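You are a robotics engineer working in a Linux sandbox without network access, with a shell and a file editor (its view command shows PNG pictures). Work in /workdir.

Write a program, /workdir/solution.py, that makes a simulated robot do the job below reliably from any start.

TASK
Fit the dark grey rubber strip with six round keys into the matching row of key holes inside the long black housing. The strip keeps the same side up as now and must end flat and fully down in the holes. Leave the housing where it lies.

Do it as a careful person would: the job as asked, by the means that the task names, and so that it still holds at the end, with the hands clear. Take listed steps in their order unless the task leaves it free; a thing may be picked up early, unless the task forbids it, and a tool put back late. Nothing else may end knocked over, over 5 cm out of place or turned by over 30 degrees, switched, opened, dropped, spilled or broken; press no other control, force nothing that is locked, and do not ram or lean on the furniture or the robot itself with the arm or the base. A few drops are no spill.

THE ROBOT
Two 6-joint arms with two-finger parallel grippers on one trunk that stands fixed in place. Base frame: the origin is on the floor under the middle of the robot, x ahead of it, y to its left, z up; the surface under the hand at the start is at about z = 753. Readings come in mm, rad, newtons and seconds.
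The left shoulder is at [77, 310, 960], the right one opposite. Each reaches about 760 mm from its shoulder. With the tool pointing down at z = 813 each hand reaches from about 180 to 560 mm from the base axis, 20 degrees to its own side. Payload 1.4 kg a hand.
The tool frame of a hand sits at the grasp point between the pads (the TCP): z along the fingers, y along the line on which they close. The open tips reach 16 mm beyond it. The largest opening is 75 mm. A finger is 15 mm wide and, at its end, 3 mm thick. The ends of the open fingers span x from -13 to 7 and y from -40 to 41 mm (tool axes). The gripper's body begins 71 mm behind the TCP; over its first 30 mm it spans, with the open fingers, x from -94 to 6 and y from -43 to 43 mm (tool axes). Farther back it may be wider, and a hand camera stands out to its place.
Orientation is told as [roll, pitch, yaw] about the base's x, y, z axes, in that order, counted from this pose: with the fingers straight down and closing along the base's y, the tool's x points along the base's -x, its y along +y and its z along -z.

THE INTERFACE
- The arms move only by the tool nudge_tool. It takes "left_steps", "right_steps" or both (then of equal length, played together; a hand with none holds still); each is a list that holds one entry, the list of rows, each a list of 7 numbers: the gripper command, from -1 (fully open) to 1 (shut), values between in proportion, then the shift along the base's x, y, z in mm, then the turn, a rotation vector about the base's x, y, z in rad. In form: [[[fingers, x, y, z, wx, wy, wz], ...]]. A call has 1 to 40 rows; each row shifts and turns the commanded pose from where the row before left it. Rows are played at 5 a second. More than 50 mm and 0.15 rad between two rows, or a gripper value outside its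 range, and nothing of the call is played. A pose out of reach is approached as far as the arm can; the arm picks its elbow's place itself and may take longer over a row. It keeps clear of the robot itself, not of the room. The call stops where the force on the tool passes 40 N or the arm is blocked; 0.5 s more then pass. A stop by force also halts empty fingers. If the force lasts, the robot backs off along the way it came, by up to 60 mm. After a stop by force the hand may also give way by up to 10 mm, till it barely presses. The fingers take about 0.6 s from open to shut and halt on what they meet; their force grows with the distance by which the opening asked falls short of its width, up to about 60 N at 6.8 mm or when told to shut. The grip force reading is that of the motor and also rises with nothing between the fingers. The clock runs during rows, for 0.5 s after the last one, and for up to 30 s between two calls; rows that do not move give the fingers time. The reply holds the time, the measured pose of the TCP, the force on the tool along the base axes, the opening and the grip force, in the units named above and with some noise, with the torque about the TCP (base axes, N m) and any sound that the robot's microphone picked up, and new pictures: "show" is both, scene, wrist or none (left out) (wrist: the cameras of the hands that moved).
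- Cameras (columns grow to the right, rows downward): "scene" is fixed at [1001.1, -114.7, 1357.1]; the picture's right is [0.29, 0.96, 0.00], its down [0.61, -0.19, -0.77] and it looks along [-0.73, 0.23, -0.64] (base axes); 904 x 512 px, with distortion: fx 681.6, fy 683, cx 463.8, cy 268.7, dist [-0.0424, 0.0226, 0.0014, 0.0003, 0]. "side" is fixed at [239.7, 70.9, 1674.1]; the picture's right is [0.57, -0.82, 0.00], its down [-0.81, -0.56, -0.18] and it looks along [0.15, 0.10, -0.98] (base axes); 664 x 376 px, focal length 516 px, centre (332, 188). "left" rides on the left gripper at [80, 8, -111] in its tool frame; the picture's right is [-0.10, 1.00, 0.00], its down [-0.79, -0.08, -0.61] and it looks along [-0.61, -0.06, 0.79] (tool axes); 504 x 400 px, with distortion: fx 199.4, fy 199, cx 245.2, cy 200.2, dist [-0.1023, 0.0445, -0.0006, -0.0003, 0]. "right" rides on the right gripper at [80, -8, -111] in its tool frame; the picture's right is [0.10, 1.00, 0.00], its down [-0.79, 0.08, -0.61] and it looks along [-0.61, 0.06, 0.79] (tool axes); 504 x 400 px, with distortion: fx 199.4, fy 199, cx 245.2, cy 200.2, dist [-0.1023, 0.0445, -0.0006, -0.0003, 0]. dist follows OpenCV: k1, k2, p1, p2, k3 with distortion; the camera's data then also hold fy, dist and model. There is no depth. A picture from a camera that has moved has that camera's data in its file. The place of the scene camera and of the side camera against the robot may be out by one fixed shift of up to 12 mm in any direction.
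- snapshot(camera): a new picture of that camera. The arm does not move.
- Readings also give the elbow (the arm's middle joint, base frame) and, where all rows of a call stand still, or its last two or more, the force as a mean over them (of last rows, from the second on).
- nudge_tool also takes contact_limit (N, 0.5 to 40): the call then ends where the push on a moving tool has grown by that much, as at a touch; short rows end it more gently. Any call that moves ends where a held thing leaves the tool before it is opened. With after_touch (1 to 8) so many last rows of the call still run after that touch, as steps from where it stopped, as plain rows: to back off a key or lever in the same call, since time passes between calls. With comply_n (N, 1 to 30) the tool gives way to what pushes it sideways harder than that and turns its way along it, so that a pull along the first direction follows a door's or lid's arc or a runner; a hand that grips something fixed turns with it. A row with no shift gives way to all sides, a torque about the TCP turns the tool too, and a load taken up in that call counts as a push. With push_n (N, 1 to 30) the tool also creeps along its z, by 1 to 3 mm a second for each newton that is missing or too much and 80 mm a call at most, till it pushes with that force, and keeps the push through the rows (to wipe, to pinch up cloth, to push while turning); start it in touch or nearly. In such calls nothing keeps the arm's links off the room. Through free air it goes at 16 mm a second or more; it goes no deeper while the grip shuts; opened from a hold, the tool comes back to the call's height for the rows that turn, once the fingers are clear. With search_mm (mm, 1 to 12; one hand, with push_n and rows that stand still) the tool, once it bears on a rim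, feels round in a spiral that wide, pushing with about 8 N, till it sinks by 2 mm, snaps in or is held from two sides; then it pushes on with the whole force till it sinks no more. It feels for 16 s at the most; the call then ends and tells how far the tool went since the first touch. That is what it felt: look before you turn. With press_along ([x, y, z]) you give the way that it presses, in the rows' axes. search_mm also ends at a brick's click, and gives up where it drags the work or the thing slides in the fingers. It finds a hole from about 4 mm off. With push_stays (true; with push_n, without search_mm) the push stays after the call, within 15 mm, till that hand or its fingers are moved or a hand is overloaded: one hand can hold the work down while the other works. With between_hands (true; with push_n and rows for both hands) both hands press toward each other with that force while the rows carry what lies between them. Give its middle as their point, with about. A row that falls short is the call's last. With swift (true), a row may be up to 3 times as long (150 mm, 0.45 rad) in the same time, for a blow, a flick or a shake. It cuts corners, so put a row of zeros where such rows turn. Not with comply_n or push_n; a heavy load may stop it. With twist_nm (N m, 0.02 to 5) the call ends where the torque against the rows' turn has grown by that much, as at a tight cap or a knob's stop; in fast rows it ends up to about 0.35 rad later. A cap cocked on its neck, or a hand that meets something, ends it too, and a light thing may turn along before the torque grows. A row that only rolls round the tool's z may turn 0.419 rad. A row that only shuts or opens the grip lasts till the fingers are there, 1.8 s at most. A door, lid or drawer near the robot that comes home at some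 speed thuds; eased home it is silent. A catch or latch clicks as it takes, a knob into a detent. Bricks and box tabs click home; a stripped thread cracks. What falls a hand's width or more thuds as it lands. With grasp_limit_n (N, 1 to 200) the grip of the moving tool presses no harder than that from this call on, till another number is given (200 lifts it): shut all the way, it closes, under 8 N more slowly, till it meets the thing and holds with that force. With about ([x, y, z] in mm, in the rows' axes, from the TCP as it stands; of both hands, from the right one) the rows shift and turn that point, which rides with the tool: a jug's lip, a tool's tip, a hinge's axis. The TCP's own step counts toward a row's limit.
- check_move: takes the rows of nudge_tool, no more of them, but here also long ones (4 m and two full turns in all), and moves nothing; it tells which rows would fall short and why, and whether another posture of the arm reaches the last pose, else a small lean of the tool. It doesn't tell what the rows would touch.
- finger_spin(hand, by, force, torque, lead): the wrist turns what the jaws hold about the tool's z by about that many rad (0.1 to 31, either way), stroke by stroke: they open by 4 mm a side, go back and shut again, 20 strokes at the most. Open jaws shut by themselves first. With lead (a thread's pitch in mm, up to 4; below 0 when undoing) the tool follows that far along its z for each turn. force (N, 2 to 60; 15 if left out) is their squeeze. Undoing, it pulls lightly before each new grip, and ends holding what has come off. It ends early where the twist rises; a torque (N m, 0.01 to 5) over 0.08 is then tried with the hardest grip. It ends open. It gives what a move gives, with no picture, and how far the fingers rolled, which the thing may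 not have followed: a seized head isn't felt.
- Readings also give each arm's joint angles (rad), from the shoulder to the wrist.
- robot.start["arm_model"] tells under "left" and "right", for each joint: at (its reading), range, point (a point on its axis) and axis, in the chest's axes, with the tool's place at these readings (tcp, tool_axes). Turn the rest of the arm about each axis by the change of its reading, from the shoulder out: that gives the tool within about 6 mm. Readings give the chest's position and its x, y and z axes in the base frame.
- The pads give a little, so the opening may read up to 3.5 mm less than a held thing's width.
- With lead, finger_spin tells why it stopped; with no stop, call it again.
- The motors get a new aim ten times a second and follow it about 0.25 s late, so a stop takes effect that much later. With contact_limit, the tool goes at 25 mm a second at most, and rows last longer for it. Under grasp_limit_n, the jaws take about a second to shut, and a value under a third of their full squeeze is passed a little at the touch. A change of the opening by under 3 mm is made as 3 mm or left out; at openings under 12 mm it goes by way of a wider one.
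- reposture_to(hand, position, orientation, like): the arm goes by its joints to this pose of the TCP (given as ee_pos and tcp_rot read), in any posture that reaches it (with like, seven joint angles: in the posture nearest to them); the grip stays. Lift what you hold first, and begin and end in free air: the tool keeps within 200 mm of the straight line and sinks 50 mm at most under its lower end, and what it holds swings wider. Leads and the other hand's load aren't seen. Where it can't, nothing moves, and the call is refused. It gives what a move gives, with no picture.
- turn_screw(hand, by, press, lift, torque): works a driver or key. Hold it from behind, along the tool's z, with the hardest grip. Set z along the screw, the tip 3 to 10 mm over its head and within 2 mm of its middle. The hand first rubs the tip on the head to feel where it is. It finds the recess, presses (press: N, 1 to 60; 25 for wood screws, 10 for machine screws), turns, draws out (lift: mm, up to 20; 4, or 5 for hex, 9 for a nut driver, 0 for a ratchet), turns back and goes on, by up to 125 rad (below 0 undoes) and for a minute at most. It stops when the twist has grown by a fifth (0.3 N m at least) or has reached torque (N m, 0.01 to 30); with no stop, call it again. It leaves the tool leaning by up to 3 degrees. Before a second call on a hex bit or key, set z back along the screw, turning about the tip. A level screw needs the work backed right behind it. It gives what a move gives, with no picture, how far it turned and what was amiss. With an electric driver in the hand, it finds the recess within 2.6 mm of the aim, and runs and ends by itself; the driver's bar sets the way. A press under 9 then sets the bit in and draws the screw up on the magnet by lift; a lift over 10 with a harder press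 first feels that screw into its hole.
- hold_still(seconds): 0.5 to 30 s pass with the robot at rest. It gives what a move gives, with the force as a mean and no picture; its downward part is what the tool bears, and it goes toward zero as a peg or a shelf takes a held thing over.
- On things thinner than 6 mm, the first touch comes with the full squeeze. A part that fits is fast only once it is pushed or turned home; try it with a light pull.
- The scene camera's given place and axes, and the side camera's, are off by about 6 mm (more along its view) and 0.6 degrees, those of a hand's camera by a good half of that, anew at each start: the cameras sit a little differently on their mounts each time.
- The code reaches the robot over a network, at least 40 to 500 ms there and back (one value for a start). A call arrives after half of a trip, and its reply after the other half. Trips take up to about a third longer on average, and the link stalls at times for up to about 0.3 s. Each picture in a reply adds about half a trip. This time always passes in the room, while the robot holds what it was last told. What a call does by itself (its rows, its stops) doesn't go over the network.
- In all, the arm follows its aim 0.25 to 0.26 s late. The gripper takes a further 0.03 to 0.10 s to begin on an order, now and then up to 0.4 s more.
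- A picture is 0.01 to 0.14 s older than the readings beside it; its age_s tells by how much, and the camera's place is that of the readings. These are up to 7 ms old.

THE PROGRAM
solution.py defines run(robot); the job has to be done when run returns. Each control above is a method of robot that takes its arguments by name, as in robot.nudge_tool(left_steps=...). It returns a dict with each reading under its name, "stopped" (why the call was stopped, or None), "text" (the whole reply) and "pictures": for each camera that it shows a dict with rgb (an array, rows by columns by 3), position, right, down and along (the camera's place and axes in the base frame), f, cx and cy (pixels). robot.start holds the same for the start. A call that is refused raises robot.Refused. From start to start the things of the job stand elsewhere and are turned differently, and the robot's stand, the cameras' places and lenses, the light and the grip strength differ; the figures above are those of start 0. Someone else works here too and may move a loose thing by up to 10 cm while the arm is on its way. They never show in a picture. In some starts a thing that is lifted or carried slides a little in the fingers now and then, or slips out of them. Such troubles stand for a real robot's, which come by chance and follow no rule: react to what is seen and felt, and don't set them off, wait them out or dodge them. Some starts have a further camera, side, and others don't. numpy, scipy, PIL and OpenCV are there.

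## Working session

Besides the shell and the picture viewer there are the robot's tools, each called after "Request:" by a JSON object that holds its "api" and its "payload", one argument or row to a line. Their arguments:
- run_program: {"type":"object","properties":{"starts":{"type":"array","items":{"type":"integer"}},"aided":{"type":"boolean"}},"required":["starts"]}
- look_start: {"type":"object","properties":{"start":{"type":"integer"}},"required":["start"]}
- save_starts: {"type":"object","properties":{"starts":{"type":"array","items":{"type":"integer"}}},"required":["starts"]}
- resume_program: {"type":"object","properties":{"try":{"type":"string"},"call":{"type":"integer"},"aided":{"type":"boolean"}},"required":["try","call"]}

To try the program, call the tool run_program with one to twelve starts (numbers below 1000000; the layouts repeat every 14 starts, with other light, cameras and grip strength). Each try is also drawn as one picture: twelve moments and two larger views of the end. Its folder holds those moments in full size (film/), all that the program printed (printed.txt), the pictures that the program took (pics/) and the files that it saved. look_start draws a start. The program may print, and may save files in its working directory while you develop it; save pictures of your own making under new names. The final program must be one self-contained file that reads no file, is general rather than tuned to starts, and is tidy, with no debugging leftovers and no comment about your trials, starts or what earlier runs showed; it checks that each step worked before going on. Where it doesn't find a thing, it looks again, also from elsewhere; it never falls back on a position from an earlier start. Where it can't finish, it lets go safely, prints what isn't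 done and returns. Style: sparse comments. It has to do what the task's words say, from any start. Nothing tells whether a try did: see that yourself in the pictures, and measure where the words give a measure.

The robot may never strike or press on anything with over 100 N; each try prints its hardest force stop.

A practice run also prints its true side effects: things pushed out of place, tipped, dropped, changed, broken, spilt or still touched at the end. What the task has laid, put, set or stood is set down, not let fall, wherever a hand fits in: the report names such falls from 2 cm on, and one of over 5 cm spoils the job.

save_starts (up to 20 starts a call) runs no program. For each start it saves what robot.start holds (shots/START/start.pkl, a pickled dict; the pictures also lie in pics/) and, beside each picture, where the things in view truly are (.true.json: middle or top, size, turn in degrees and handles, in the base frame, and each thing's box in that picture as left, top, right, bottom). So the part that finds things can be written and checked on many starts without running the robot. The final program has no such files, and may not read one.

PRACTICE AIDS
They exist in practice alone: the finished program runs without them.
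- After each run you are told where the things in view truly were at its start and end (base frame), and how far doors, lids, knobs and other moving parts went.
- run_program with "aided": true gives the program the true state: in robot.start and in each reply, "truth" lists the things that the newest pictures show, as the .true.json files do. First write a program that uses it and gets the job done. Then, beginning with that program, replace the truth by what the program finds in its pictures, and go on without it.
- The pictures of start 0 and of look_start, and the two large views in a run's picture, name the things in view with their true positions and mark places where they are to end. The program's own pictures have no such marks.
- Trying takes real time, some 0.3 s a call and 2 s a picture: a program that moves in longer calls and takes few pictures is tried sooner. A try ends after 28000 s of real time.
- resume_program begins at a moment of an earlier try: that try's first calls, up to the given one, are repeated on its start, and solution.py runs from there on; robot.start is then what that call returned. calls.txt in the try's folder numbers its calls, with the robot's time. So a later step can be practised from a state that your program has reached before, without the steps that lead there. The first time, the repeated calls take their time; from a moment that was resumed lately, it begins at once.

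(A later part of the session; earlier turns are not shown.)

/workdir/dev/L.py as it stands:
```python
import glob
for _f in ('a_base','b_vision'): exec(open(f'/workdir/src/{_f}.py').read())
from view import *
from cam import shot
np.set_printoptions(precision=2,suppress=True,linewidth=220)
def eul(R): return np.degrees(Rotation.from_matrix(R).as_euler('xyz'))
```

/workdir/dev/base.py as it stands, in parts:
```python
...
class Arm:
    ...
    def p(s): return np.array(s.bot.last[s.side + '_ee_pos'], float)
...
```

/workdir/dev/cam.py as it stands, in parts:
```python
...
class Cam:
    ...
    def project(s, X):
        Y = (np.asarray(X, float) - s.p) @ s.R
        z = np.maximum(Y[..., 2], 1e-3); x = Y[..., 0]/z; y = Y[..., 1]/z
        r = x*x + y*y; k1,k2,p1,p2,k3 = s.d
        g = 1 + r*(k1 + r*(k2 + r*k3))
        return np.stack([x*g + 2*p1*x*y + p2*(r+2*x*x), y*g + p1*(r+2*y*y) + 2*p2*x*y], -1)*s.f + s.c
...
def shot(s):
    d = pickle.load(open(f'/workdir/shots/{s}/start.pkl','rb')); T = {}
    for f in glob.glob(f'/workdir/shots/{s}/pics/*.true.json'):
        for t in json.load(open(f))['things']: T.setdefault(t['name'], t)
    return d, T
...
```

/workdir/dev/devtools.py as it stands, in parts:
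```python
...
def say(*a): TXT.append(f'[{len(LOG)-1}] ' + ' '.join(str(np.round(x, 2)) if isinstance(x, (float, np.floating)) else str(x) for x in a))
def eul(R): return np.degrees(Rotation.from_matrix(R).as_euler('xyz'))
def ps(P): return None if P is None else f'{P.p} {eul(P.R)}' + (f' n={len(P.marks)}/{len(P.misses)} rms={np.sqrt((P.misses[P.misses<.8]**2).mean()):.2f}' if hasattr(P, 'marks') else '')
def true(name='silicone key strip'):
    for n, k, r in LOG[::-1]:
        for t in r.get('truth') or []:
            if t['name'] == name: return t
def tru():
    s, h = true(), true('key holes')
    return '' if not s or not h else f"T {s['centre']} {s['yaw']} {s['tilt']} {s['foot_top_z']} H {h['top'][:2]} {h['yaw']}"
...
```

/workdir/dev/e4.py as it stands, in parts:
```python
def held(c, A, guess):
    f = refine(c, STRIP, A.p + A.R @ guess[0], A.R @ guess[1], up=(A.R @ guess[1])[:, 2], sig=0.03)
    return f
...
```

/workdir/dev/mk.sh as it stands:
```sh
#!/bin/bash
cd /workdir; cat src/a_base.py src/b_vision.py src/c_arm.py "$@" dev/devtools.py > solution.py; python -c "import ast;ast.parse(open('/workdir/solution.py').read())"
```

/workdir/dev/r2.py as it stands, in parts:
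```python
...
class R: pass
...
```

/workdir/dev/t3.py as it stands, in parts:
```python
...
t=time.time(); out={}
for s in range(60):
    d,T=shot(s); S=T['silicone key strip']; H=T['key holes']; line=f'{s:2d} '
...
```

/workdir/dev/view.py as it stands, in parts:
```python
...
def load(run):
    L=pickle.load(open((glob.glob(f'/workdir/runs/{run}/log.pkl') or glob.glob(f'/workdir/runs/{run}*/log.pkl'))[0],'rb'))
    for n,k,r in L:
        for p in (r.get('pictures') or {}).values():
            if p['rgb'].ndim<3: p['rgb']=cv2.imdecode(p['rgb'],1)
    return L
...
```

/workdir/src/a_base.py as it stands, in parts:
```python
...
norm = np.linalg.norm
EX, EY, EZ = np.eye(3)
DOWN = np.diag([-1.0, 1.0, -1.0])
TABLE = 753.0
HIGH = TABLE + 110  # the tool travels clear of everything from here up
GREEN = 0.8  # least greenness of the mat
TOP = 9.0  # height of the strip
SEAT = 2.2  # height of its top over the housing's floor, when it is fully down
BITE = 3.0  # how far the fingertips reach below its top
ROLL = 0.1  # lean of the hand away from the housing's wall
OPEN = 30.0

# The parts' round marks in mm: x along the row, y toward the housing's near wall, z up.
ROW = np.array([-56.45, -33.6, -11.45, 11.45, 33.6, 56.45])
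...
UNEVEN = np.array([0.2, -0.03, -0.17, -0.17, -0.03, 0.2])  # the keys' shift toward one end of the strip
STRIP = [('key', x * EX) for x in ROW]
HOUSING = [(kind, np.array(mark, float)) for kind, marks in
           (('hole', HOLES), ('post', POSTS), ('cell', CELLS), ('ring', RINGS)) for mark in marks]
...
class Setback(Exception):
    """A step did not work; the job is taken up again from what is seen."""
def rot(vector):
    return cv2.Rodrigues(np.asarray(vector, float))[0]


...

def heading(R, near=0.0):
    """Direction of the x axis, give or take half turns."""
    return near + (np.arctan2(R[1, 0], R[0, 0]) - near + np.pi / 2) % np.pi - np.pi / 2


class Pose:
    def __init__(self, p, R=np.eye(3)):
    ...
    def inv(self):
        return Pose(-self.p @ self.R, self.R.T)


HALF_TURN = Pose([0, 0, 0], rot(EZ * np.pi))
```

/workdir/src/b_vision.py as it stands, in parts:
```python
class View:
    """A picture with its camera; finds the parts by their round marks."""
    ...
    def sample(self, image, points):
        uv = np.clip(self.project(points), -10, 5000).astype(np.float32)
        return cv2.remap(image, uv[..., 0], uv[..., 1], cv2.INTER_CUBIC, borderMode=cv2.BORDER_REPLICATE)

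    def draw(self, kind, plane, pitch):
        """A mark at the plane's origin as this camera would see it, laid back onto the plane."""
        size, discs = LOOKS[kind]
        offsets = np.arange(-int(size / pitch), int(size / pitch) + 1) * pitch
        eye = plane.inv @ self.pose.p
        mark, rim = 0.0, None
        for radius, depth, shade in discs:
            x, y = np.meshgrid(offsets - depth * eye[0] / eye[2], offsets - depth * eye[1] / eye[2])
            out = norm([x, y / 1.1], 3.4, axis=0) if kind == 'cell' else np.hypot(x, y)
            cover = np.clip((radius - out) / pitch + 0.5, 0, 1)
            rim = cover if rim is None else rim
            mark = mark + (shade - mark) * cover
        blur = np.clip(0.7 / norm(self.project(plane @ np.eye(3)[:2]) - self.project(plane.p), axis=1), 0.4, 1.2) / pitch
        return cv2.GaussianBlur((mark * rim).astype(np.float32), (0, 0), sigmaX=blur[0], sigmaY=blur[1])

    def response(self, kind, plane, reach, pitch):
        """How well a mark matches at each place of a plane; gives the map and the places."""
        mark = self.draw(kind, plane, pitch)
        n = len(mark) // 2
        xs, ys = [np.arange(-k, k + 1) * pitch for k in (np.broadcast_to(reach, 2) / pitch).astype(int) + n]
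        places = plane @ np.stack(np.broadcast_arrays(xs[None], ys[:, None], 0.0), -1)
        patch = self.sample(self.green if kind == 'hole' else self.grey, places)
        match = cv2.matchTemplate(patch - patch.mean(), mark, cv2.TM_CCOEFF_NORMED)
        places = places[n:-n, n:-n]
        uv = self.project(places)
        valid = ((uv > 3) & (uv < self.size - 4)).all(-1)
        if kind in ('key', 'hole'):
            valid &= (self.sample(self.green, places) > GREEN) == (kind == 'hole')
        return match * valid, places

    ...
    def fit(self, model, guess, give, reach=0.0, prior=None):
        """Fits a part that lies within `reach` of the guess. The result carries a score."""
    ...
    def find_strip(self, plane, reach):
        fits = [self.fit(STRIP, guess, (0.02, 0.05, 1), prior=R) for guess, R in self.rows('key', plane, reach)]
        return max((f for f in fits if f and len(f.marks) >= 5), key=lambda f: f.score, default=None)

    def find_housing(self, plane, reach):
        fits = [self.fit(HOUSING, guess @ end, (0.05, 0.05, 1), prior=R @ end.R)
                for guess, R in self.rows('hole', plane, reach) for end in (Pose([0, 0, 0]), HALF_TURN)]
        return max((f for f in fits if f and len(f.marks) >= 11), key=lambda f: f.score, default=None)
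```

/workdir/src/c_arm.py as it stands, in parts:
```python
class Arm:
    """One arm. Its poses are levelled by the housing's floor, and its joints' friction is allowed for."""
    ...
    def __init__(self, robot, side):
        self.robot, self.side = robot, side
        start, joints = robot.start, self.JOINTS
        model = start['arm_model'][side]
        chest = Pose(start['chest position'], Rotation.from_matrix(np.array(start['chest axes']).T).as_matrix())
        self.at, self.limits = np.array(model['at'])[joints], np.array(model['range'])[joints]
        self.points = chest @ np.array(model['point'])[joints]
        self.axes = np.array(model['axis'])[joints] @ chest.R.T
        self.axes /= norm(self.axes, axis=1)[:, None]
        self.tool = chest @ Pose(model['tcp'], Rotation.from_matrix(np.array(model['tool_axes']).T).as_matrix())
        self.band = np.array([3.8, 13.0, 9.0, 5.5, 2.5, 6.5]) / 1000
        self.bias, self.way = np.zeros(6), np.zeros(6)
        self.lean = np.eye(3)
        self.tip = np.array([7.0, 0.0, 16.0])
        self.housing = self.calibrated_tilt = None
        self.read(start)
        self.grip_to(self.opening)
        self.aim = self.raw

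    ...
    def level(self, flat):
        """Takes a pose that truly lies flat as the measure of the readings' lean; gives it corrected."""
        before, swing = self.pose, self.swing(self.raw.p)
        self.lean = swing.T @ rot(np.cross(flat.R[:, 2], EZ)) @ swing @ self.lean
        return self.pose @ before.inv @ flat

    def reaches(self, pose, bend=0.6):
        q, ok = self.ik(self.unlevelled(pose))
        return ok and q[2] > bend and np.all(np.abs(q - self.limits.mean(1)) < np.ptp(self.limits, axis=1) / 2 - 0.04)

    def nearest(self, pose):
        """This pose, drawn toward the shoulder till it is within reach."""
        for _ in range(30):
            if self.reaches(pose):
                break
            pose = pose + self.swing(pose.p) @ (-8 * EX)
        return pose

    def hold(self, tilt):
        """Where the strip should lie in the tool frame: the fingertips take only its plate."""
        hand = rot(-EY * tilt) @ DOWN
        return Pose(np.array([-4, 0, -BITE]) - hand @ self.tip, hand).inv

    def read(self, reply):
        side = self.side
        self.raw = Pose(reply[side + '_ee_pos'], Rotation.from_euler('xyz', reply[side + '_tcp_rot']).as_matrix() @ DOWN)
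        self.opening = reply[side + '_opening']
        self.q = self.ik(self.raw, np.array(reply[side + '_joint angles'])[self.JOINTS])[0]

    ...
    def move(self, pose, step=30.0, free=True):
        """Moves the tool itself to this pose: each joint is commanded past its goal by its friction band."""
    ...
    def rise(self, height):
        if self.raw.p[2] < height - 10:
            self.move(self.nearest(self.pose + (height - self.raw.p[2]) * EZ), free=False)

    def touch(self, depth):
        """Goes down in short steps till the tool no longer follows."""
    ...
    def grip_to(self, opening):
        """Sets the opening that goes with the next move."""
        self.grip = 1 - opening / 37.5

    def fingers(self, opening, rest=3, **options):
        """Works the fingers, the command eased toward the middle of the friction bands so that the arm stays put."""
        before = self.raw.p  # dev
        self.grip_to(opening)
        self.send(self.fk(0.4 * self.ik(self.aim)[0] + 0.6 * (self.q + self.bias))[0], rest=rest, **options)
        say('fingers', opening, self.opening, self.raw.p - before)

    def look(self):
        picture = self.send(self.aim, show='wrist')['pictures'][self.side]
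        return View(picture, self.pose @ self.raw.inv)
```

```bash
cd /workdir && cp -r src dev/src_023 && python - <<'E'
import re
def sub(f,a,b,c=1):
    s=open(f).read(); assert s.count(a)>=1,(f,a); open(f,'w').write(s.replace(a,b))
A,B,C,D=[f'src/{n}.py' for n in ('a_base','b_vision','c_arm','d_job')]
sub(A,'''def heading(R, near=0.0):
    """Direction of the x axis, give or take half turns."""
    return near + (np.arctan2(R[1, 0], R[0, 0]) - near + np.pi / 2) % np.pi - np.pi / 2


''','')
sub(A,'''        return Pose(-self.p @ self.R, self.R.T)
''','''        return Pose(-self.p @ self.R, self.R.T)

    @property
    def yaw(self):
        return np.arctan2(self.R[1, 0], self.R[0, 0])

    def flat(self, near=0.0):
        """Laid level, and turned end for end if that brings its yaw closer to `near`."""
        return Pose(self.p, rot(EZ * (near + (self.yaw - near + np.pi / 2) % np.pi - np.pi / 2)))
''')
sub(B,'''    def draw(self, kind''','''    def shows(self, points):
        uv = self.project(points)
        return ((uv > 3) & (uv < self.size - 4)).all(-1)

    def shows_mat(self, points):
        return self.shows(points) & (self.sample(self.green, points) > GREEN)

    def draw(self, kind''')
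sub(B,'''        uv = self.project(places)
        valid = ((uv > 3) & (uv < self.size - 4)).all(-1)
''','''        valid = self.shows(places)
''')
sub(C,'''    def hold(self, tilt):
        """Where the strip should lie in the tool frame: the fingertips take only its plate."""
        hand = rot(-EY * tilt) @ DOWN
        return Pose(np.array([-4, 0, -BITE]) - hand @ self.tip, hand).inv
''','''    def grasp(self, tilt, bite=BITE):
        """The tool's pose in the strip's frame."""
        hand = rot(-EY * tilt) @ DOWN
        return Pose(np.array([-4, 0, -bite]) - hand @ self.tip, hand)
''')
sub(C,'''        self.tip = np.array([7.0, 0.0, 16.0])
        self.housing = self.calibrated_tilt = None
''','''        self.tip, self.gauged = TIP, False
        self.housing = None
''')
sub(A,'''OPEN = 30.0
''','''OPEN = 30.0
TIP = np.array([7.0, 0.0, 16.0])  # the fingers' lowest corner in the tool frame
''')
E
cat > src/d_job.py <<'E'


def row_of(housing):
    """The frame of the row of holes, with x away from the robot."""
    return housing if housing.R[0, 0] > 0 else housing @ HALF_TURN


def over_seat(housing, height):
    """The strip with its keys this high over their seat, leaning away from the housing's wall."""
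    wall = np.sign(housing.R[0, 0])
    lean = rot(EX * ROLL * wall)
    return row_of(housing) @ Pose((SEAT + height - 7) * EZ + 7 * lean[:, 2] - EY * wall * (height > 15), lean)


def fit_of(strip):
    """For a strip in the row's frame: how far the worse end key is off its hole, and how far above its seat."""
    ends = np.outer(ROW[[0, -1]], EX)
    return norm((strip @ (ends - 7 * EZ) - ends)[:, :2], axis=1).max(), (strip @ ends)[:, 2].max() - SEAT


class Job:
    def __init__(self, robot):
        self.robot = robot
        self.arms = [Arm(robot, 'left'), Arm(robot, 'right')]
        self.arm = None
        self.housing = None
        self.keys = STRIP
        self.held = None  # the strip in the tool frame, as long as it may be between the fingers
        self.source = None  # where it last lay on the mat

    def park(self, arm):
        place = Pose([260, 400 if arm.side == 'left' else -400, 980], DOWN)
        if norm(arm.pose.p - place.p) > 30:
            arm.rise(HIGH)
            arm.move(place)

    def use(self, arm):
        for other in self.arms:
            if other is not arm:
                self.park(other)
        self.arm = arm

    def fixed_views(self):
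        for name in ('side', 'scene'):
            if name in self.robot.start['pictures']:
                yield View(self.robot.snapshot(camera=name)['pictures'][name])

    def views(self):
        if self.arm:
            yield self.arm.look()
        yield from self.fixed_views()
        self.use(None)
        yield from self.fixed_views()
        for k, x, y in [(0, 430, 90), (1, 430, -70), (1, 490, -10), (0, 490, 160), (0, 360, 20), (1, 370, -150)]:
            self.use(self.arms[k])
            self.arm.move(self.arm.nearest(Pose([x, y, 900], rot(-EY * 0.2) @ DOWN)))
            yield self.arm.look()

    def locate(self, name, find):
        height = TABLE + TOP
        for view in self.views():
            pose = find(view, Pose([430, 20, height]), (240, 300))
            if pose:
                eye = view.pose.p
                say('located', name, ps(pose), eye, tru())
                return Pose(eye + (pose.p - eye) * (eye[2] - height) / (eye[2] - pose.p[2]), rot(EZ * pose.yaw))
        raise Setback('the %s was not found' % name)

    def reaching(self, places, tilts, bend=0.9):
        """The arm and the least forward tilt of its fingers that reach all these places."""
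        for tilt in np.radians(tilts):
            for arm in sorted(self.arms, key=lambda a: a is not self.arm):
                if all(arm.reaches(place @ arm.grasp(tilt), bend) for place in places):
                    return arm, tilt

    def bare_places(self, strip):
        """Places on the mat with room for the strip and the fingers; the strip's own place counts as bare."""
        self.use(None)
        views, found = list(self.fixed_views()), []
        room = np.stack(np.broadcast_arrays(np.arange(-60.0, 61, 4), np.arange(-44.0, 45, 4)[:, None], -TOP), -1)
        for x in range(340, 560, 12):
            for y in range(-200, 200, 12):
                place = Pose([x, y, TABLE + TOP], self.housing.flat().R)
                bare = np.all(np.abs((strip.inv @ place @ room)[..., :2]) < [90, 26], -1)
                bare &= np.abs((self.housing.inv @ place @ room)[..., 1] + 18) > 36
                for view in views:
                    bare |= view.shows_mat(place @ room)
                if bare.mean() > 0.985:
                    found.append(place)
        return sorted(found, key=lambda place: norm(place.p - self.housing.p))

    def plan(self, strip):
        """Arm and tilt for the pick, and a place on the mat if the strip first has to be laid within better reach."""
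        seat, steep, shallow = over_seat(self.housing, 0), (8, 11, 14, 17), (20, 23, 26, 29, 32)
        direct = self.reaching([strip, seat], steep)
        if direct:
            return (*direct, None)
        if not self.relaid:
            places = self.bare_places(strip)
            for tilt in steep + shallow[:2]:
                for place in places:
                    first = self.reaching([place, seat], [tilt], 0.95) and self.reaching([strip, place], steep, 0.8)
                    if first:
                        return (*first, place)
        direct = self.reaching([strip, seat], shallow) or self.reaching([strip, seat], shallow[::-1], 0.6)
        if not direct:
            raise Setback('the strip is out of reach')
        return (*direct, None)

    def measure_housing(self, tilt):
        arm, housing = self.arm, self.housing
        self.housing = None
        arm.grip_to(OPEN)
        for height in (100, 55):
            arm.move(arm.nearest(housing.flat() @ arm.grasp(tilt) + height * EZ))
            view = arm.look()
            seen = view.fit(HOUSING, housing, (0.05, 0.05, 0.05), 15)
            if not seen or len(seen.marks) < 14:
                seen = view.find_housing(Pose(housing.p), 150)
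            say('housing', ps(seen))
            if not seen:
                raise Setback('the housing is not where it was seen')
            housing = arm.level(seen)
        arm.housing = self.housing = housing
        arm.gauged = False
        say('lean', eul(arm.lean))
        arm.rise(HIGH)

    def see_strip(self, guess, reach):
        view = self.arm.look()
        strip = view.fit(self.keys, guess, (0.02, 0.05, 1), 10)
        if not strip or len(strip.marks) < 6:
            found = view.find_strip(Pose(guess.p), reach + 70)
            strip = found and view.fit(self.keys, found.flat(guess.yaw), (0.02, 0.05, 1)) or strip
        say('strip', ps(strip), tru())
        if not strip or len(strip.marks) < 5 or norm((strip.p - guess.p)[:2]) > reach:
            raise Setback('the strip is not where it was seen')
        self.slope = strip.R[2, 0]
        return strip.flat(guess.yaw)

    def pick(self, strip, tilt, bite=BITE, slack=0.9):
        arm = self.arm
        arm.grip_to(OPEN)
        self.keys, slope = STRIP, 0.0
        for height, reach in ((95, 45), (45, 12)):
            arm.move(strip @ arm.grasp(tilt) + height * EZ)
            strip = self.see_strip(strip, reach)
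            slope += self.slope
        # The uneven keys make a flat strip seem to slope, which tells which way round it lies.
        self.keys = [('key', x * EX) for x in ROW + np.sign(slope) * UNEVEN]
        say('slope', np.degrees(slope))
        arm.move(strip @ arm.grasp(tilt) + 8 * EZ)
        strip = self.see_strip(strip, 8)
        if not arm.gauged:
            arm.touch(25)
            strip = self.see_strip(strip, 6)
            arm.tip = TIP + arm.pose.R[2] * (strip.p[2] - TOP - (arm.pose @ TIP)[2])
            say('tip', arm.tip)
        arm.gauged = False
        for k in range(14):
            arm.move(strip @ arm.grasp(tilt, bite), free=k > 0)
            strip = self.see_strip(strip, 6)
            miss = strip.inv @ (arm.pose @ arm.grasp(tilt, bite).inv).p
            say('miss', miss)
            if np.all(np.abs(miss) < [3, 2, 0.8 * slack]):
                self.source, self.held = strip, Pose(arm.pose.inv @ strip.p, arm.grasp(tilt).R.T)
                arm.fingers(0, rest=8, grasp_limit_n=10)
                self.check_grip(arm.look())
                say('bite', self.bite())
                if abs(self.bite() - bite) < slack:
                    break
                arm.fingers(OPEN)
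                self.held = None
        else:
            raise Setback('the fingers did not get the strip by its plate')
        arm.gauged = True
        arm.move(arm.pose + 38 * EZ, step=12)
        self.check_grip(arm.look())

    def bite(self):
        return -(self.held.inv @ self.arm.tip)[2]

    def check_grip(self, view):
        arm = self.arm
        strip = view.fit(self.keys, arm.pose @ self.held, (0.003, 0.1, 0.05), 8)
        say('held', ps(strip and arm.pose.inv @ strip), arm.opening, strip and len(strip.marks), tru())
        if not strip or not 12 < arm.opening < 18:
            raise Setback('the strip does not lie right in the hand')
        self.held = arm.pose.inv @ strip
        return strip

    def see_housing(self, view):
        arm = self.arm
        arm.housing = view.fit(HOUSING, arm.housing, (0.03, 0.01, 0.02), 8)
        if not arm.housing or len(arm.housing.marks) < 8:
            arm.housing = None
            raise Setback('the housing is not where it was seen')
        return arm.housing

    def compare(self, view, strip):
        """How the strip fits the holes, both taken from one picture."""
        rel = row_of(self.see_housing(view)).inv @ strip
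        say('   rel', ps(rel), 'fit', np.array(fit_of(rel)), '| H', ps(self.arm.housing))
        return fit_of(rel)

    def hover(self, height, **options):
        arm = self.arm
        arm.move(over_seat(arm.housing, height) @ self.held.inv, **options)
        view = arm.look()
        strip = self.check_grip(view)
        if abs(self.bite() - BITE) > 2:
            raise Setback('the strip has slid in the fingers')
        return self.compare(view, strip)

    def insert(self):
        for height, tolerance in ((38, 3.0), (19, 2.2)):
            for _ in range(6):
                if self.hover(height, step=height / 2)[0] < tolerance:
                    break
            else:
                raise Setback('the strip could not be lined up')
        self.arm.fingers(0, grasp_limit_n=50)
        height = 8.5
        for _ in range(30):
            off, above = self.hover(height, step=5)
            tips = SEAT + above - self.bite()
            say('   tips', tips)
            if above < 4.8 and off < 2 and tips > 2.0:
                return
            height = 3.7 if off < (1.0 if above > 6.2 else 1.5) or above < 4.8 else 8.5
        raise Setback('the keys did not enter the holes')

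    def release(self):
        """Opens just enough to free the strip, and makes sure that the fingers are not wedged in the channel."""
        arm = self.arm
        strip = Pose((arm.pose @ self.held).p, row_of(arm.housing).R)
        away = rot(arm.housing.R[:, 0] * ROLL) @ EZ
        for width in (17.6, 17.6, 18.0, 18.0):
            arm.fingers(width, rest=4)
            low, housing = arm.pose, self.see_housing(arm.look())
            for _ in range(3):
                arm.move(arm.pose + 4 * away, step=4)
                if arm.pose.p[2] > low.p[2] + 3:
                    break
            lifted = self.see_housing(arm.look()).p[2] - housing.p[2]
            say('release', arm.opening, 'rose', arm.pose.p - low.p, 'lifted', lifted, tru())
            if lifted < 0.6 * (arm.pose.p[2] - low.p[2]):
                break
            arm.move(low, step=4, free=False)
            arm.fingers(0)
            arm.move(low + 2.5 * away, step=4)
        else:
            raise Setback('the fingers stick in the housing')
        self.held = None
        arm.move(arm.pose + 25 * away, step=10)
        arm.fingers(OPEN)
        return strip

    def seated(self, strip):
        view = self.arm.look()
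        strip = view.fit(self.keys, strip, (0.003, 0.1, 0.05), 8)
        say('final', ps(strip), tru())
        if not strip:
            return False
        off, above = self.compare(view, strip)
        return off < 2.5 and above < 1.6

    def set_down(self, place):
        arm = self.arm
        goal = Pose([*place.p[:2], self.source.p[2]], place.R) @ self.held.inv
        arm.rise(goal.p[2] + 38)
        arm.move(arm.nearest(goal + 38 * EZ), step=20)
        arm.move(arm.nearest(goal + 6 * EZ), step=10)
        arm.touch(20)
        arm.fingers(OPEN)
        self.held = None
        arm.move(arm.pose + 30 * EZ, step=10, free=False)

    def clear(self):
        """Lays down what is held and lifts the hand away."""
        if self.held:
            self.arm.fingers(0)
            if self.arm.opening > 4:
                self.set_down(self.source)
            self.held = None
        if self.arm:
            self.arm.rise(HIGH)

    def attempt(self):
        self.housing = self.housing or self.locate('housing', View.find_housing)
        while True:
            strip = self.locate('strip', View.find_strip).flat()
            arm, tilt, place = self.plan(strip)
            say('PLAN', arm.side, np.degrees(tilt), ps(place))
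            self.use(arm)
            if place:
                self.pick(strip, tilt, 5.5, 2.0)
                self.set_down(place)
                arm.rise(HIGH)
                self.relaid = True
            elif arm.housing:
                break
            else:
                self.measure_housing(tilt)
        self.pick(strip, tilt)
        self.insert()
        if not self.seated(self.release()):
            raise Setback('the strip is not fully down in the holes')


def run(robot):
    job, trouble = Job(robot), None
    for _ in range(6):
        job.relaid = False
        try:
            job.clear()
            job.attempt()
            trouble = None
            break
        except (Setback, robot.Refused) as setback:
            say('SETBACK', setback)
            trouble = setback
    job.clear()
    job.use(None)
    print('Not done: %s.' % trouble if trouble else 'The strip is seated.')
E
cat dev/cam.py | head -30; cat dev/r2.py; python - <<'E'
import json
for t in json.load(open('/workdir/shots/5/pics/000_scene.true.json')):
    print(t if isinstance(t,str) else {k:t[k] for k in t if k!='box'}) if isinstance(t,str) or t['name'] in ('silicone key strip','key holes','inspection stamp','ink pad') or 'hous' in t['name'] else print(t['name'],end='; ')
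E
```

```text
import numpy as np, cv2, pickle, json, glob
from base import rotv
class Cam:
    def __init__(s, pic):
        s.rgb = pic['rgb']; s.p = np.array(pic['position'], float)
        u,_,v = np.linalg.svd(np.array([pic['right'], pic['down'], pic['along']], float).T); s.R = u@v
        s.f = np.array([pic['f'], pic.get('fy', pic['f'])]); s.c = np.array([pic['cx'], pic['cy']])
        s.d = np.array(pic.get('dist', [0]*5), float)
    def project(s, X):
        Y = (np.asarray(X, float) - s.p) @ s.R
        z = np.maximum(Y[..., 2], 1e-3); x = Y[..., 0]/z; y = Y[..., 1]/z
        r = x*x + y*y; k1,k2,p1,p2,k3 = s.d
        g = 1 + r*(k1 + r*(k2 + r*k3))
        return np.stack([x*g + 2*p1*x*y + p2*(r+2*x*x), y*g + p1*(r+2*y*y) + 2*p2*x*y], -1)*s.f + s.c
    def rays(s, uv):
        K = np.array([[s.f[0],0,s.c[0]],[0,s.f[1],s.c[1]],[0,0,1]])
        n = cv2.undistortPointsIter(np.asarray(uv,float).reshape(-1,1,2), K, s.d, None, None, (3,30,1e-9)).reshape(-1,2)
        return np.c_[n, np.ones(len(n))] @ s.R.T
    def onplane(s, uv, z):
        r = s.rays(uv); return s.p + r*((z - s.p[2])/r[:,2])[:,None]
    def rectify(s, o, ex, ey, xs, ys, img=None):
        X = o + xs[None,:,None]*ex + ys[:,None,None]*ey
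        uv = s.project(X).astype(np.float32)
        return cv2.remap(s.rgb if img is None else img, uv[...,0], uv[...,1], cv2.INTER_CUBIC)
def shot(s):
    d = pickle.load(open(f'/workdir/shots/{s}/start.pkl','rb')); T = {}
    for f in glob.glob(f'/workdir/shots/{s}/pics/*.true.json'):
        for t in json.load(open(f))['things']: T.setdefault(t['name'], t)
    return d, T
def axes(yaw): return np.array([np.cos(yaw),np.sin(yaw),0]), np.array([-np.sin(yaw),np.cos(yaw),0])
from L import *
exec(open('/workdir/src/c_arm.py').read())
class R: pass
for s in range(14):
    d,T=shot(s); r=R(); r.start=d
    arms=[Arm(r,'left'),Arm(r,'right')]
    S=T['silicone key strip']; H=T['key holes']
    def P(p,yaw,z): return Pose([p[0],p[1],z],rot(EZ*heading(rot(EZ*np.radians(yaw)))))
    sp=P(S['centre'],S['yaw'],761.5); hp=P(H['top'],H['yaw'],764)
    def mt(a,p,b):
        for t in range(0,41,2):
            if a.reaches(p@a.hold(np.radians(t)).inv,b) and a.reaches(p@a.hold(np.radians(t)).inv+35*EZ,b-.2): return t
        return 99
    print(s,S['centre'][:2],S['yaw'],H['top'][:2],H['yaw'],T['inspection stamp']['centre'][:2],'| strip L/R',[mt(a,sp,.65) for a in arms],'holes L/R',[mt(a,hp,.65) for a in arms],'| .9:',[mt(a,sp,.9) for a in arms],[mt(a,hp,.9) for a in arms])
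time_s
things
```

```bash
cd /workdir/dev && cat > p1.py <<'E'
from L import *
import time
for _f in ('c_arm','d_job'): exec(open(f'/workdir/src/{_f}.py').read())
def say(*a): pass
ps=tru=lambda *a: ''
class R:
    def snapshot(s,camera): return {'pictures':s.start['pictures']}
Job.park=lambda s,a: None
for s in list(range(14))+[14,17,19,20,24,26,28,31,33,34,38,40]:
    d,T=shot(s); r=R(); r.start=d
    j=Job(r); j.relaid=False
    S=T['silicone key strip']; H=T['key holes']
    st=Pose([*S['centre'][:2],762],rot(EZ*np.radians(S['yaw']))).flat(); j.housing=Pose([*H['top'][:2],762],rot(EZ*np.radians(H['yaw'])))
    t=time.time(); a,tilt,place=j.plan(st); t=time.time()-t
    out=f"{s} {'side' in d['pictures']} S {st.p[:2]} {np.degrees(st.yaw):.0f} H {H['top'][:2]} {H['yaw']} stamp {T['inspection stamp']['centre'][:2]} -> {a.side} {np.degrees(tilt):.0f} {t:.1f}s"
    if place:
        j.relaid=True; a2,t2,_=j.plan(place); out+=f" place {place.p[:2]} rel {(j.housing.inv@place).p[:2]} then {a2.side} {np.degrees(t2):.0f}"
    print(out)
E
python p1.py
```

```text
0 True S [497.  40.] 34 H [507.0, -85.0] -15.0 stamp [450.0, 185.0] -> left 11 0.5s place [460. -20.] rel [-62.22  50.62] then right 8
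1 True S [423.  28.] 18 H [435.0, -105.0] 167.0 stamp [400.0, 185.0] -> right 8 0.0s
2 True S [392.  53.] -49 H [392.0, -78.0] 4.0 stamp [350.0, 185.0] -> right 8 0.0s
3 True S [449.  76.] 13 H [441.0, -61.0] -171.0 stamp [400.0, 185.0] -> left 11 0.0s
4 True S [462.  70.] -30 H [414.0, -43.0] -14.0 stamp [350.0, 185.0] -> left 11 0.0s
5 True S [428.  99.] -48 H [499.0, -22.0] 2.0 stamp [450.0, 185.0] -> left 8 2.6s place [436.  52.] rel [-60.38  76.15] then right 14
6 True S [511. 132.] 0 H [489.0, -9.0] 5.0 stamp [450.0, 235.0] -> left 8 2.8s place [460.  40.] rel [-24.62  51.34] then right 17
7 True S [477. -11.] 38 H [420.0, -88.0] 0.0 stamp [350.0, 135.0] -> right 11 0.0s
8 True S [471.  68.] 28 H [433.0, -50.0] 9.0 stamp [400.0, 185.0] -> left 8 0.3s place [436.   4.] rel [11.41 52.87] then right 8
9 True S [417.   6.] -23 H [413.0, -82.0] -8.0 stamp [350.0, 185.0] -> right 8 0.0s
10 True S [473. 105.] 59 H [487.0, 2.0] 6.0 stamp [450.0, 235.0] -> left 8 1.5s place [448.  52.] rel [-33.56  53.8 ] then right 17
11 True S [343. 102.] 25 H [420.0, 12.0] 0.0 stamp [350.0, 235.0] -> left 8 0.0s
12 True S [473.  63.] 33 H [493.0, -117.0] 163.0 stamp [450.0, 185.0] -> left 17 0.4s place [472. -32.] rel [ 44.93 -75.15] then right 8
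13 True S [329. 129.] -46 H [405.0, -16.0] -177.0 stamp [350.0, 235.0] -> left 8 0.0s
14 True S [497.  40.] 34 H [507.0, -85.0] -15.0 stamp [450.0, 185.0] -> left 11 0.5s place [460. -20.] rel [-62.22  50.62] then right 8
17 True S [449.  76.] 13 H [441.0, -61.0] -171.0 stamp [400.0, 185.0] -> left 11 0.0s
19 True S [428.  99.] -48 H [499.0, -22.0] 3.0 stamp [450.0, 185.0] -> left 8 2.4s place [448.  40.] rel [-47.69  64.58] then right 14
20 True S [511. 132.] 0 H [489.0, -9.0] 5.0 stamp [450.0, 235.0] -> left 8 3.2s place [460.  40.] rel [-24.62  51.34] then right 17
24 True S [473. 105.] 59 H [487.0, 2.0] 6.0 stamp [450.0, 235.0] -> left 8 2.4s place [448.  64.] rel [-32.31  65.74] then right 20
26 True S [473.  63.] 33 H [493.0, -117.0] 163.0 stamp [450.0, 185.0] -> left 11 0.4s place [460. -20.] rel [ 59.92 -83.11] then right 8
28 True S [497.  40.] 34 H [507.0, -85.0] -15.0 stamp [450.0, 185.0] -> left 17 0.4s place [472. -44.] rel [-44.42  30.54] then right 8
31 True S [449.  76.] 13 H [441.0, -61.0] -171.0 stamp [400.0, 185.0] -> left 11 0.0s
33 True S [428.  99.] -48 H [499.0, -22.0] 2.0 stamp [450.0, 185.0] -> left 8 2.3s place [448.  40.] rel [-48.81  63.74] then right 14
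34 True S [511. 132.] 0 H [489.0, -9.0] 5.0 stamp [450.0, 235.0] -> left 8 3.2s place [460.  40.] rel [-24.62  51.34] then right 17
38 True S [473. 105.] 59 H [487.0, 2.0] 7.0 stamp [450.0, 235.0] -> left 8 3.5s place [484.  64.] rel [ 4.58 61.9 ] then left 23
40 True S [473.  63.] 33 H [493.0, -117.0] 163.0 stamp [450.0, 185.0] -> left 8 0.5s place [448.   4.] rel [  78.41 -102.56] then right 8
```

```bash
cd /workdir && cat > dev/sub.py <<'E'
def sub(f,a,b):
    f='/workdir/src/'+{'A':'a_base','B':'b_vision','C':'c_arm','D':'d_job'}[f]+'.py'
    s=open(f).read(); assert s.count(a)==1,(f,s.count(a),a); open(f,'w').write(s.replace(a,b))
def cut(f,a,b,new):
    f='/workdir/src/'+{'A':'a_base','B':'b_vision','C':'c_arm','D':'d_job'}[f]+'.py'
    s=open(f).read(); assert s.count(a)==1,(f,s.count(a),a); i=s.index(a); j=s.index(b,i+1) if b else len(s); open(f,'w').write(s[:i]+new+s[j:])
E
cd dev && python - <<'E'
from sub import *
cut('D','    def bare_places','    def measure_housing','''    def bare_places(self, strip):
        """Places on the mat with room for the strip and the fingers; the strip's own place counts as bare."""
        self.use(None)
        views, found = list(self.fixed_views()), []
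        room = np.stack(np.broadcast_arrays(np.arange(-60.0, 61, 4), np.arange(-40.0, 41, 4)[:, None], -TOP), -1)
        for y in (52, -88, 62, -98, 72, -108, 85, -120, 100, -140):
            for x in sorted(range(-96, 97, 12), key=abs):
                place = Pose([*(self.housing @ [x, y, 0])[:2], TABLE + TOP], self.housing.flat().R)
                bare = np.all(np.abs((strip.inv @ place @ room)[..., :2]) < [90, 26], -1)
                for view in views:
                    bare |= view.shows_mat(place @ room)
                if bare.mean() > 0.985:
                    found.append(place)
        return found

    def plan(self, strip, may_relay):
        """Arm and tilt for the insertion, and the move, if any, that first lays the strip within better reach."""
        seat, steep, shallow = over_seat(self.housing, 0), (8, 11, 14, 17), (20, 23, 26, 29, 32)
        direct = self.reaching([strip, seat], steep)
        if may_relay and not direct:
            places = self.bare_places(strip)
            for tilt in steep + shallow[:2]:
                for place in places:
                    second = self.reaching([place, seat], [tilt], 0.95)
                    first = second and self.reaching([strip, place], steep, 0.8)
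                    if first:
                        return (*second, (*first, place))
        direct = direct or self.reaching([strip, seat], shallow) or self.reaching([strip, seat], shallow[::-1], 0.6)
        if not direct:
            raise Setback('the strip is out of reach')
        return (*direct, None)

''')
cut('D','    def attempt','def run','''    def relay(self, strip, arm, tilt, place):
        self.use(arm)
        self.pick(strip, tilt, bite=5.5, slack=2.0)
        self.set_down(place)
        arm.rise(HIGH)

    def attempt(self):
        self.housing = self.housing or self.locate('housing', View.find_housing)
        may_relay = True
        while True:
            strip = self.locate('strip', View.find_strip).flat()
            arm, tilt, relay = self.plan(strip, may_relay)
            say('PLAN', arm.side, np.degrees(tilt), relay and (relay[0].side, np.degrees(relay[1]), relay[2].p))
            if not arm.housing:
                self.use(arm)
                self.measure_housing(tilt)
            elif relay:
                self.relay(strip, *relay)
                may_relay = False
            else:
                break
        self.use(arm)
        self.pick(strip, tilt)
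        self.insert()
        if not self.seated(self.release()):
            raise Setback('the strip is not fully down in the holes')


''')
sub('D','        job.relaid = False\n','')
E
python - <<'E'
s=open('p1.py').read()
s=s[:s.index('    t=time.time()')]+'''    t=time.time(); a,tilt,rl=j.plan(st,True); t=time.time()-t
    out=f"{s} S {st.p[:2]} {np.degrees(st.yaw):.0f} H {H['top'][:2]} {H['yaw']} -> {a.side} {np.degrees(tilt):.0f} {t:.1f}s"
    if rl: print(out+f" via {rl[0].side} {np.degrees(rl[1]):.0f} place {rl[2].p[:2].round()} rel {(j.housing.inv@rl[2]).p[:2].round()}")
    elif tilt>.31: print(out)
'''
s=s.replace('list(range(14))+[14,17,19,20,24,26,28,31,33,34,38,40]','range(60)')
open('p1.py','w').write(s)
E
python p1.py; cd ..; dev/mk.sh src/d_job.py
```

```text
0 S [497.  40.] 34 H [507.0, -85.0] -15.0 -> right 8 0.2s via left 11 place [463. -19.] rel [-60.  52.]
5 S [428.  99.] -48 H [499.0, -22.0] 2.0 -> right 14 1.8s via left 8 place [437.  48.] rel [-60.  72.]
6 S [511. 132.] 0 H [489.0, -9.0] 5.0 -> right 20 2.0s via left 8 place [473.  42.] rel [-12.  52.]
8 S [471.  68.] 28 H [433.0, -50.0] 9.0 -> right 8 0.1s via left 8 place [425.   1.] rel [ 0. 52.]
10 S [473. 105.] 59 H [487.0, 2.0] 6.0 -> right 20 1.0s via left 8 place [458.  51.] rel [-24.  52.]
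12 S [473.  63.] 33 H [493.0, -117.0] 163.0 -> right 8 0.2s via left 11 place [461. -15.] rel [ 60. -88.]
14 S [497.  40.] 34 H [507.0, -85.0] -15.0 -> right 8 0.2s via left 11 place [463. -19.] rel [-60.  52.]
19 S [428.  99.] -48 H [499.0, -22.0] 3.0 -> right 14 1.6s via left 8 place [448.  27.] rel [-48.  52.]
20 S [511. 132.] 0 H [489.0, -9.0] 5.0 -> right 17 1.8s via left 8 place [449.  40.] rel [-36.  52.]
22 S [471.  68.] 28 H [433.0, -50.0] 9.0 -> right 8 0.1s via left 8 place [437.   3.] rel [12. 52.]
24 S [473. 105.] 59 H [487.0, 2.0] 6.0 -> right 20 1.8s via left 8 place [445.  60.] rel [-36.  62.]
26 S [473.  63.] 33 H [493.0, -117.0] 163.0 -> right 8 0.3s via left 11 place [461. -15.] rel [ 60. -88.]
28 S [497.  40.] 34 H [507.0, -85.0] -15.0 -> right 8 0.2s via left 11 place [463. -19.] rel [-60.  52.]
33 S [428.  99.] -48 H [499.0, -22.0] 2.0 -> right 17 2.4s via left 8 place [449.  38.] rel [-48.  62.]
34 S [511. 132.] 0 H [489.0, -9.0] 5.0 -> right 17 1.9s via left 8 place [449.  40.] rel [-36.  52.]
36 S [471.  68.] 28 H [433.0, -50.0] 9.0 -> right 8 0.1s via left 8 place [425.   1.] rel [ 0. 52.]
38 S [473. 105.] 59 H [487.0, 2.0] 7.0 -> right 20 1.9s via left 8 place [457.  51.] rel [-24.  52.]
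40 S [473.  63.] 33 H [493.0, -117.0] 163.0 -> right 8 0.2s via left 8 place [453.  -2.] rel [ 72. -98.]
42 S [497.  40.] 34 H [507.0, -85.0] -15.0 -> right 8 0.2s via left 11 place [454.  -6.] rel [-72.  62.]
47 S [428.  99.] -48 H [499.0, -22.0] 3.0 -> right 14 1.6s via left 8 place [448.  27.] rel [-48.  52.]
48 S [511. 132.] 0 H [489.0, -9.0] 5.0 -> right 17 1.6s via left 8 place [448.  50.] rel [-36.  62.]
50 S [471.  68.] 28 H [433.0, -50.0] 9.0 -> right 8 0.1s via left 8 place [423.  11.] rel [ 0. 62.]
52 S [473. 105.] 59 H [487.0, 2.0] 6.0 -> right 14 1.6s via left 8 place [434.  49.] rel [-48.  52.]
54 S [473.  63.] 33 H [493.0, -117.0] 163.0 -> right 8 0.2s via left 8 place [453.  -2.] rel [ 72. -98.]
56 S [497.  40.] 34 H [507.0, -85.0] -15.0 -> right 8 0.2s via left 11 place [463. -19.] rel [-60.  52.]
```

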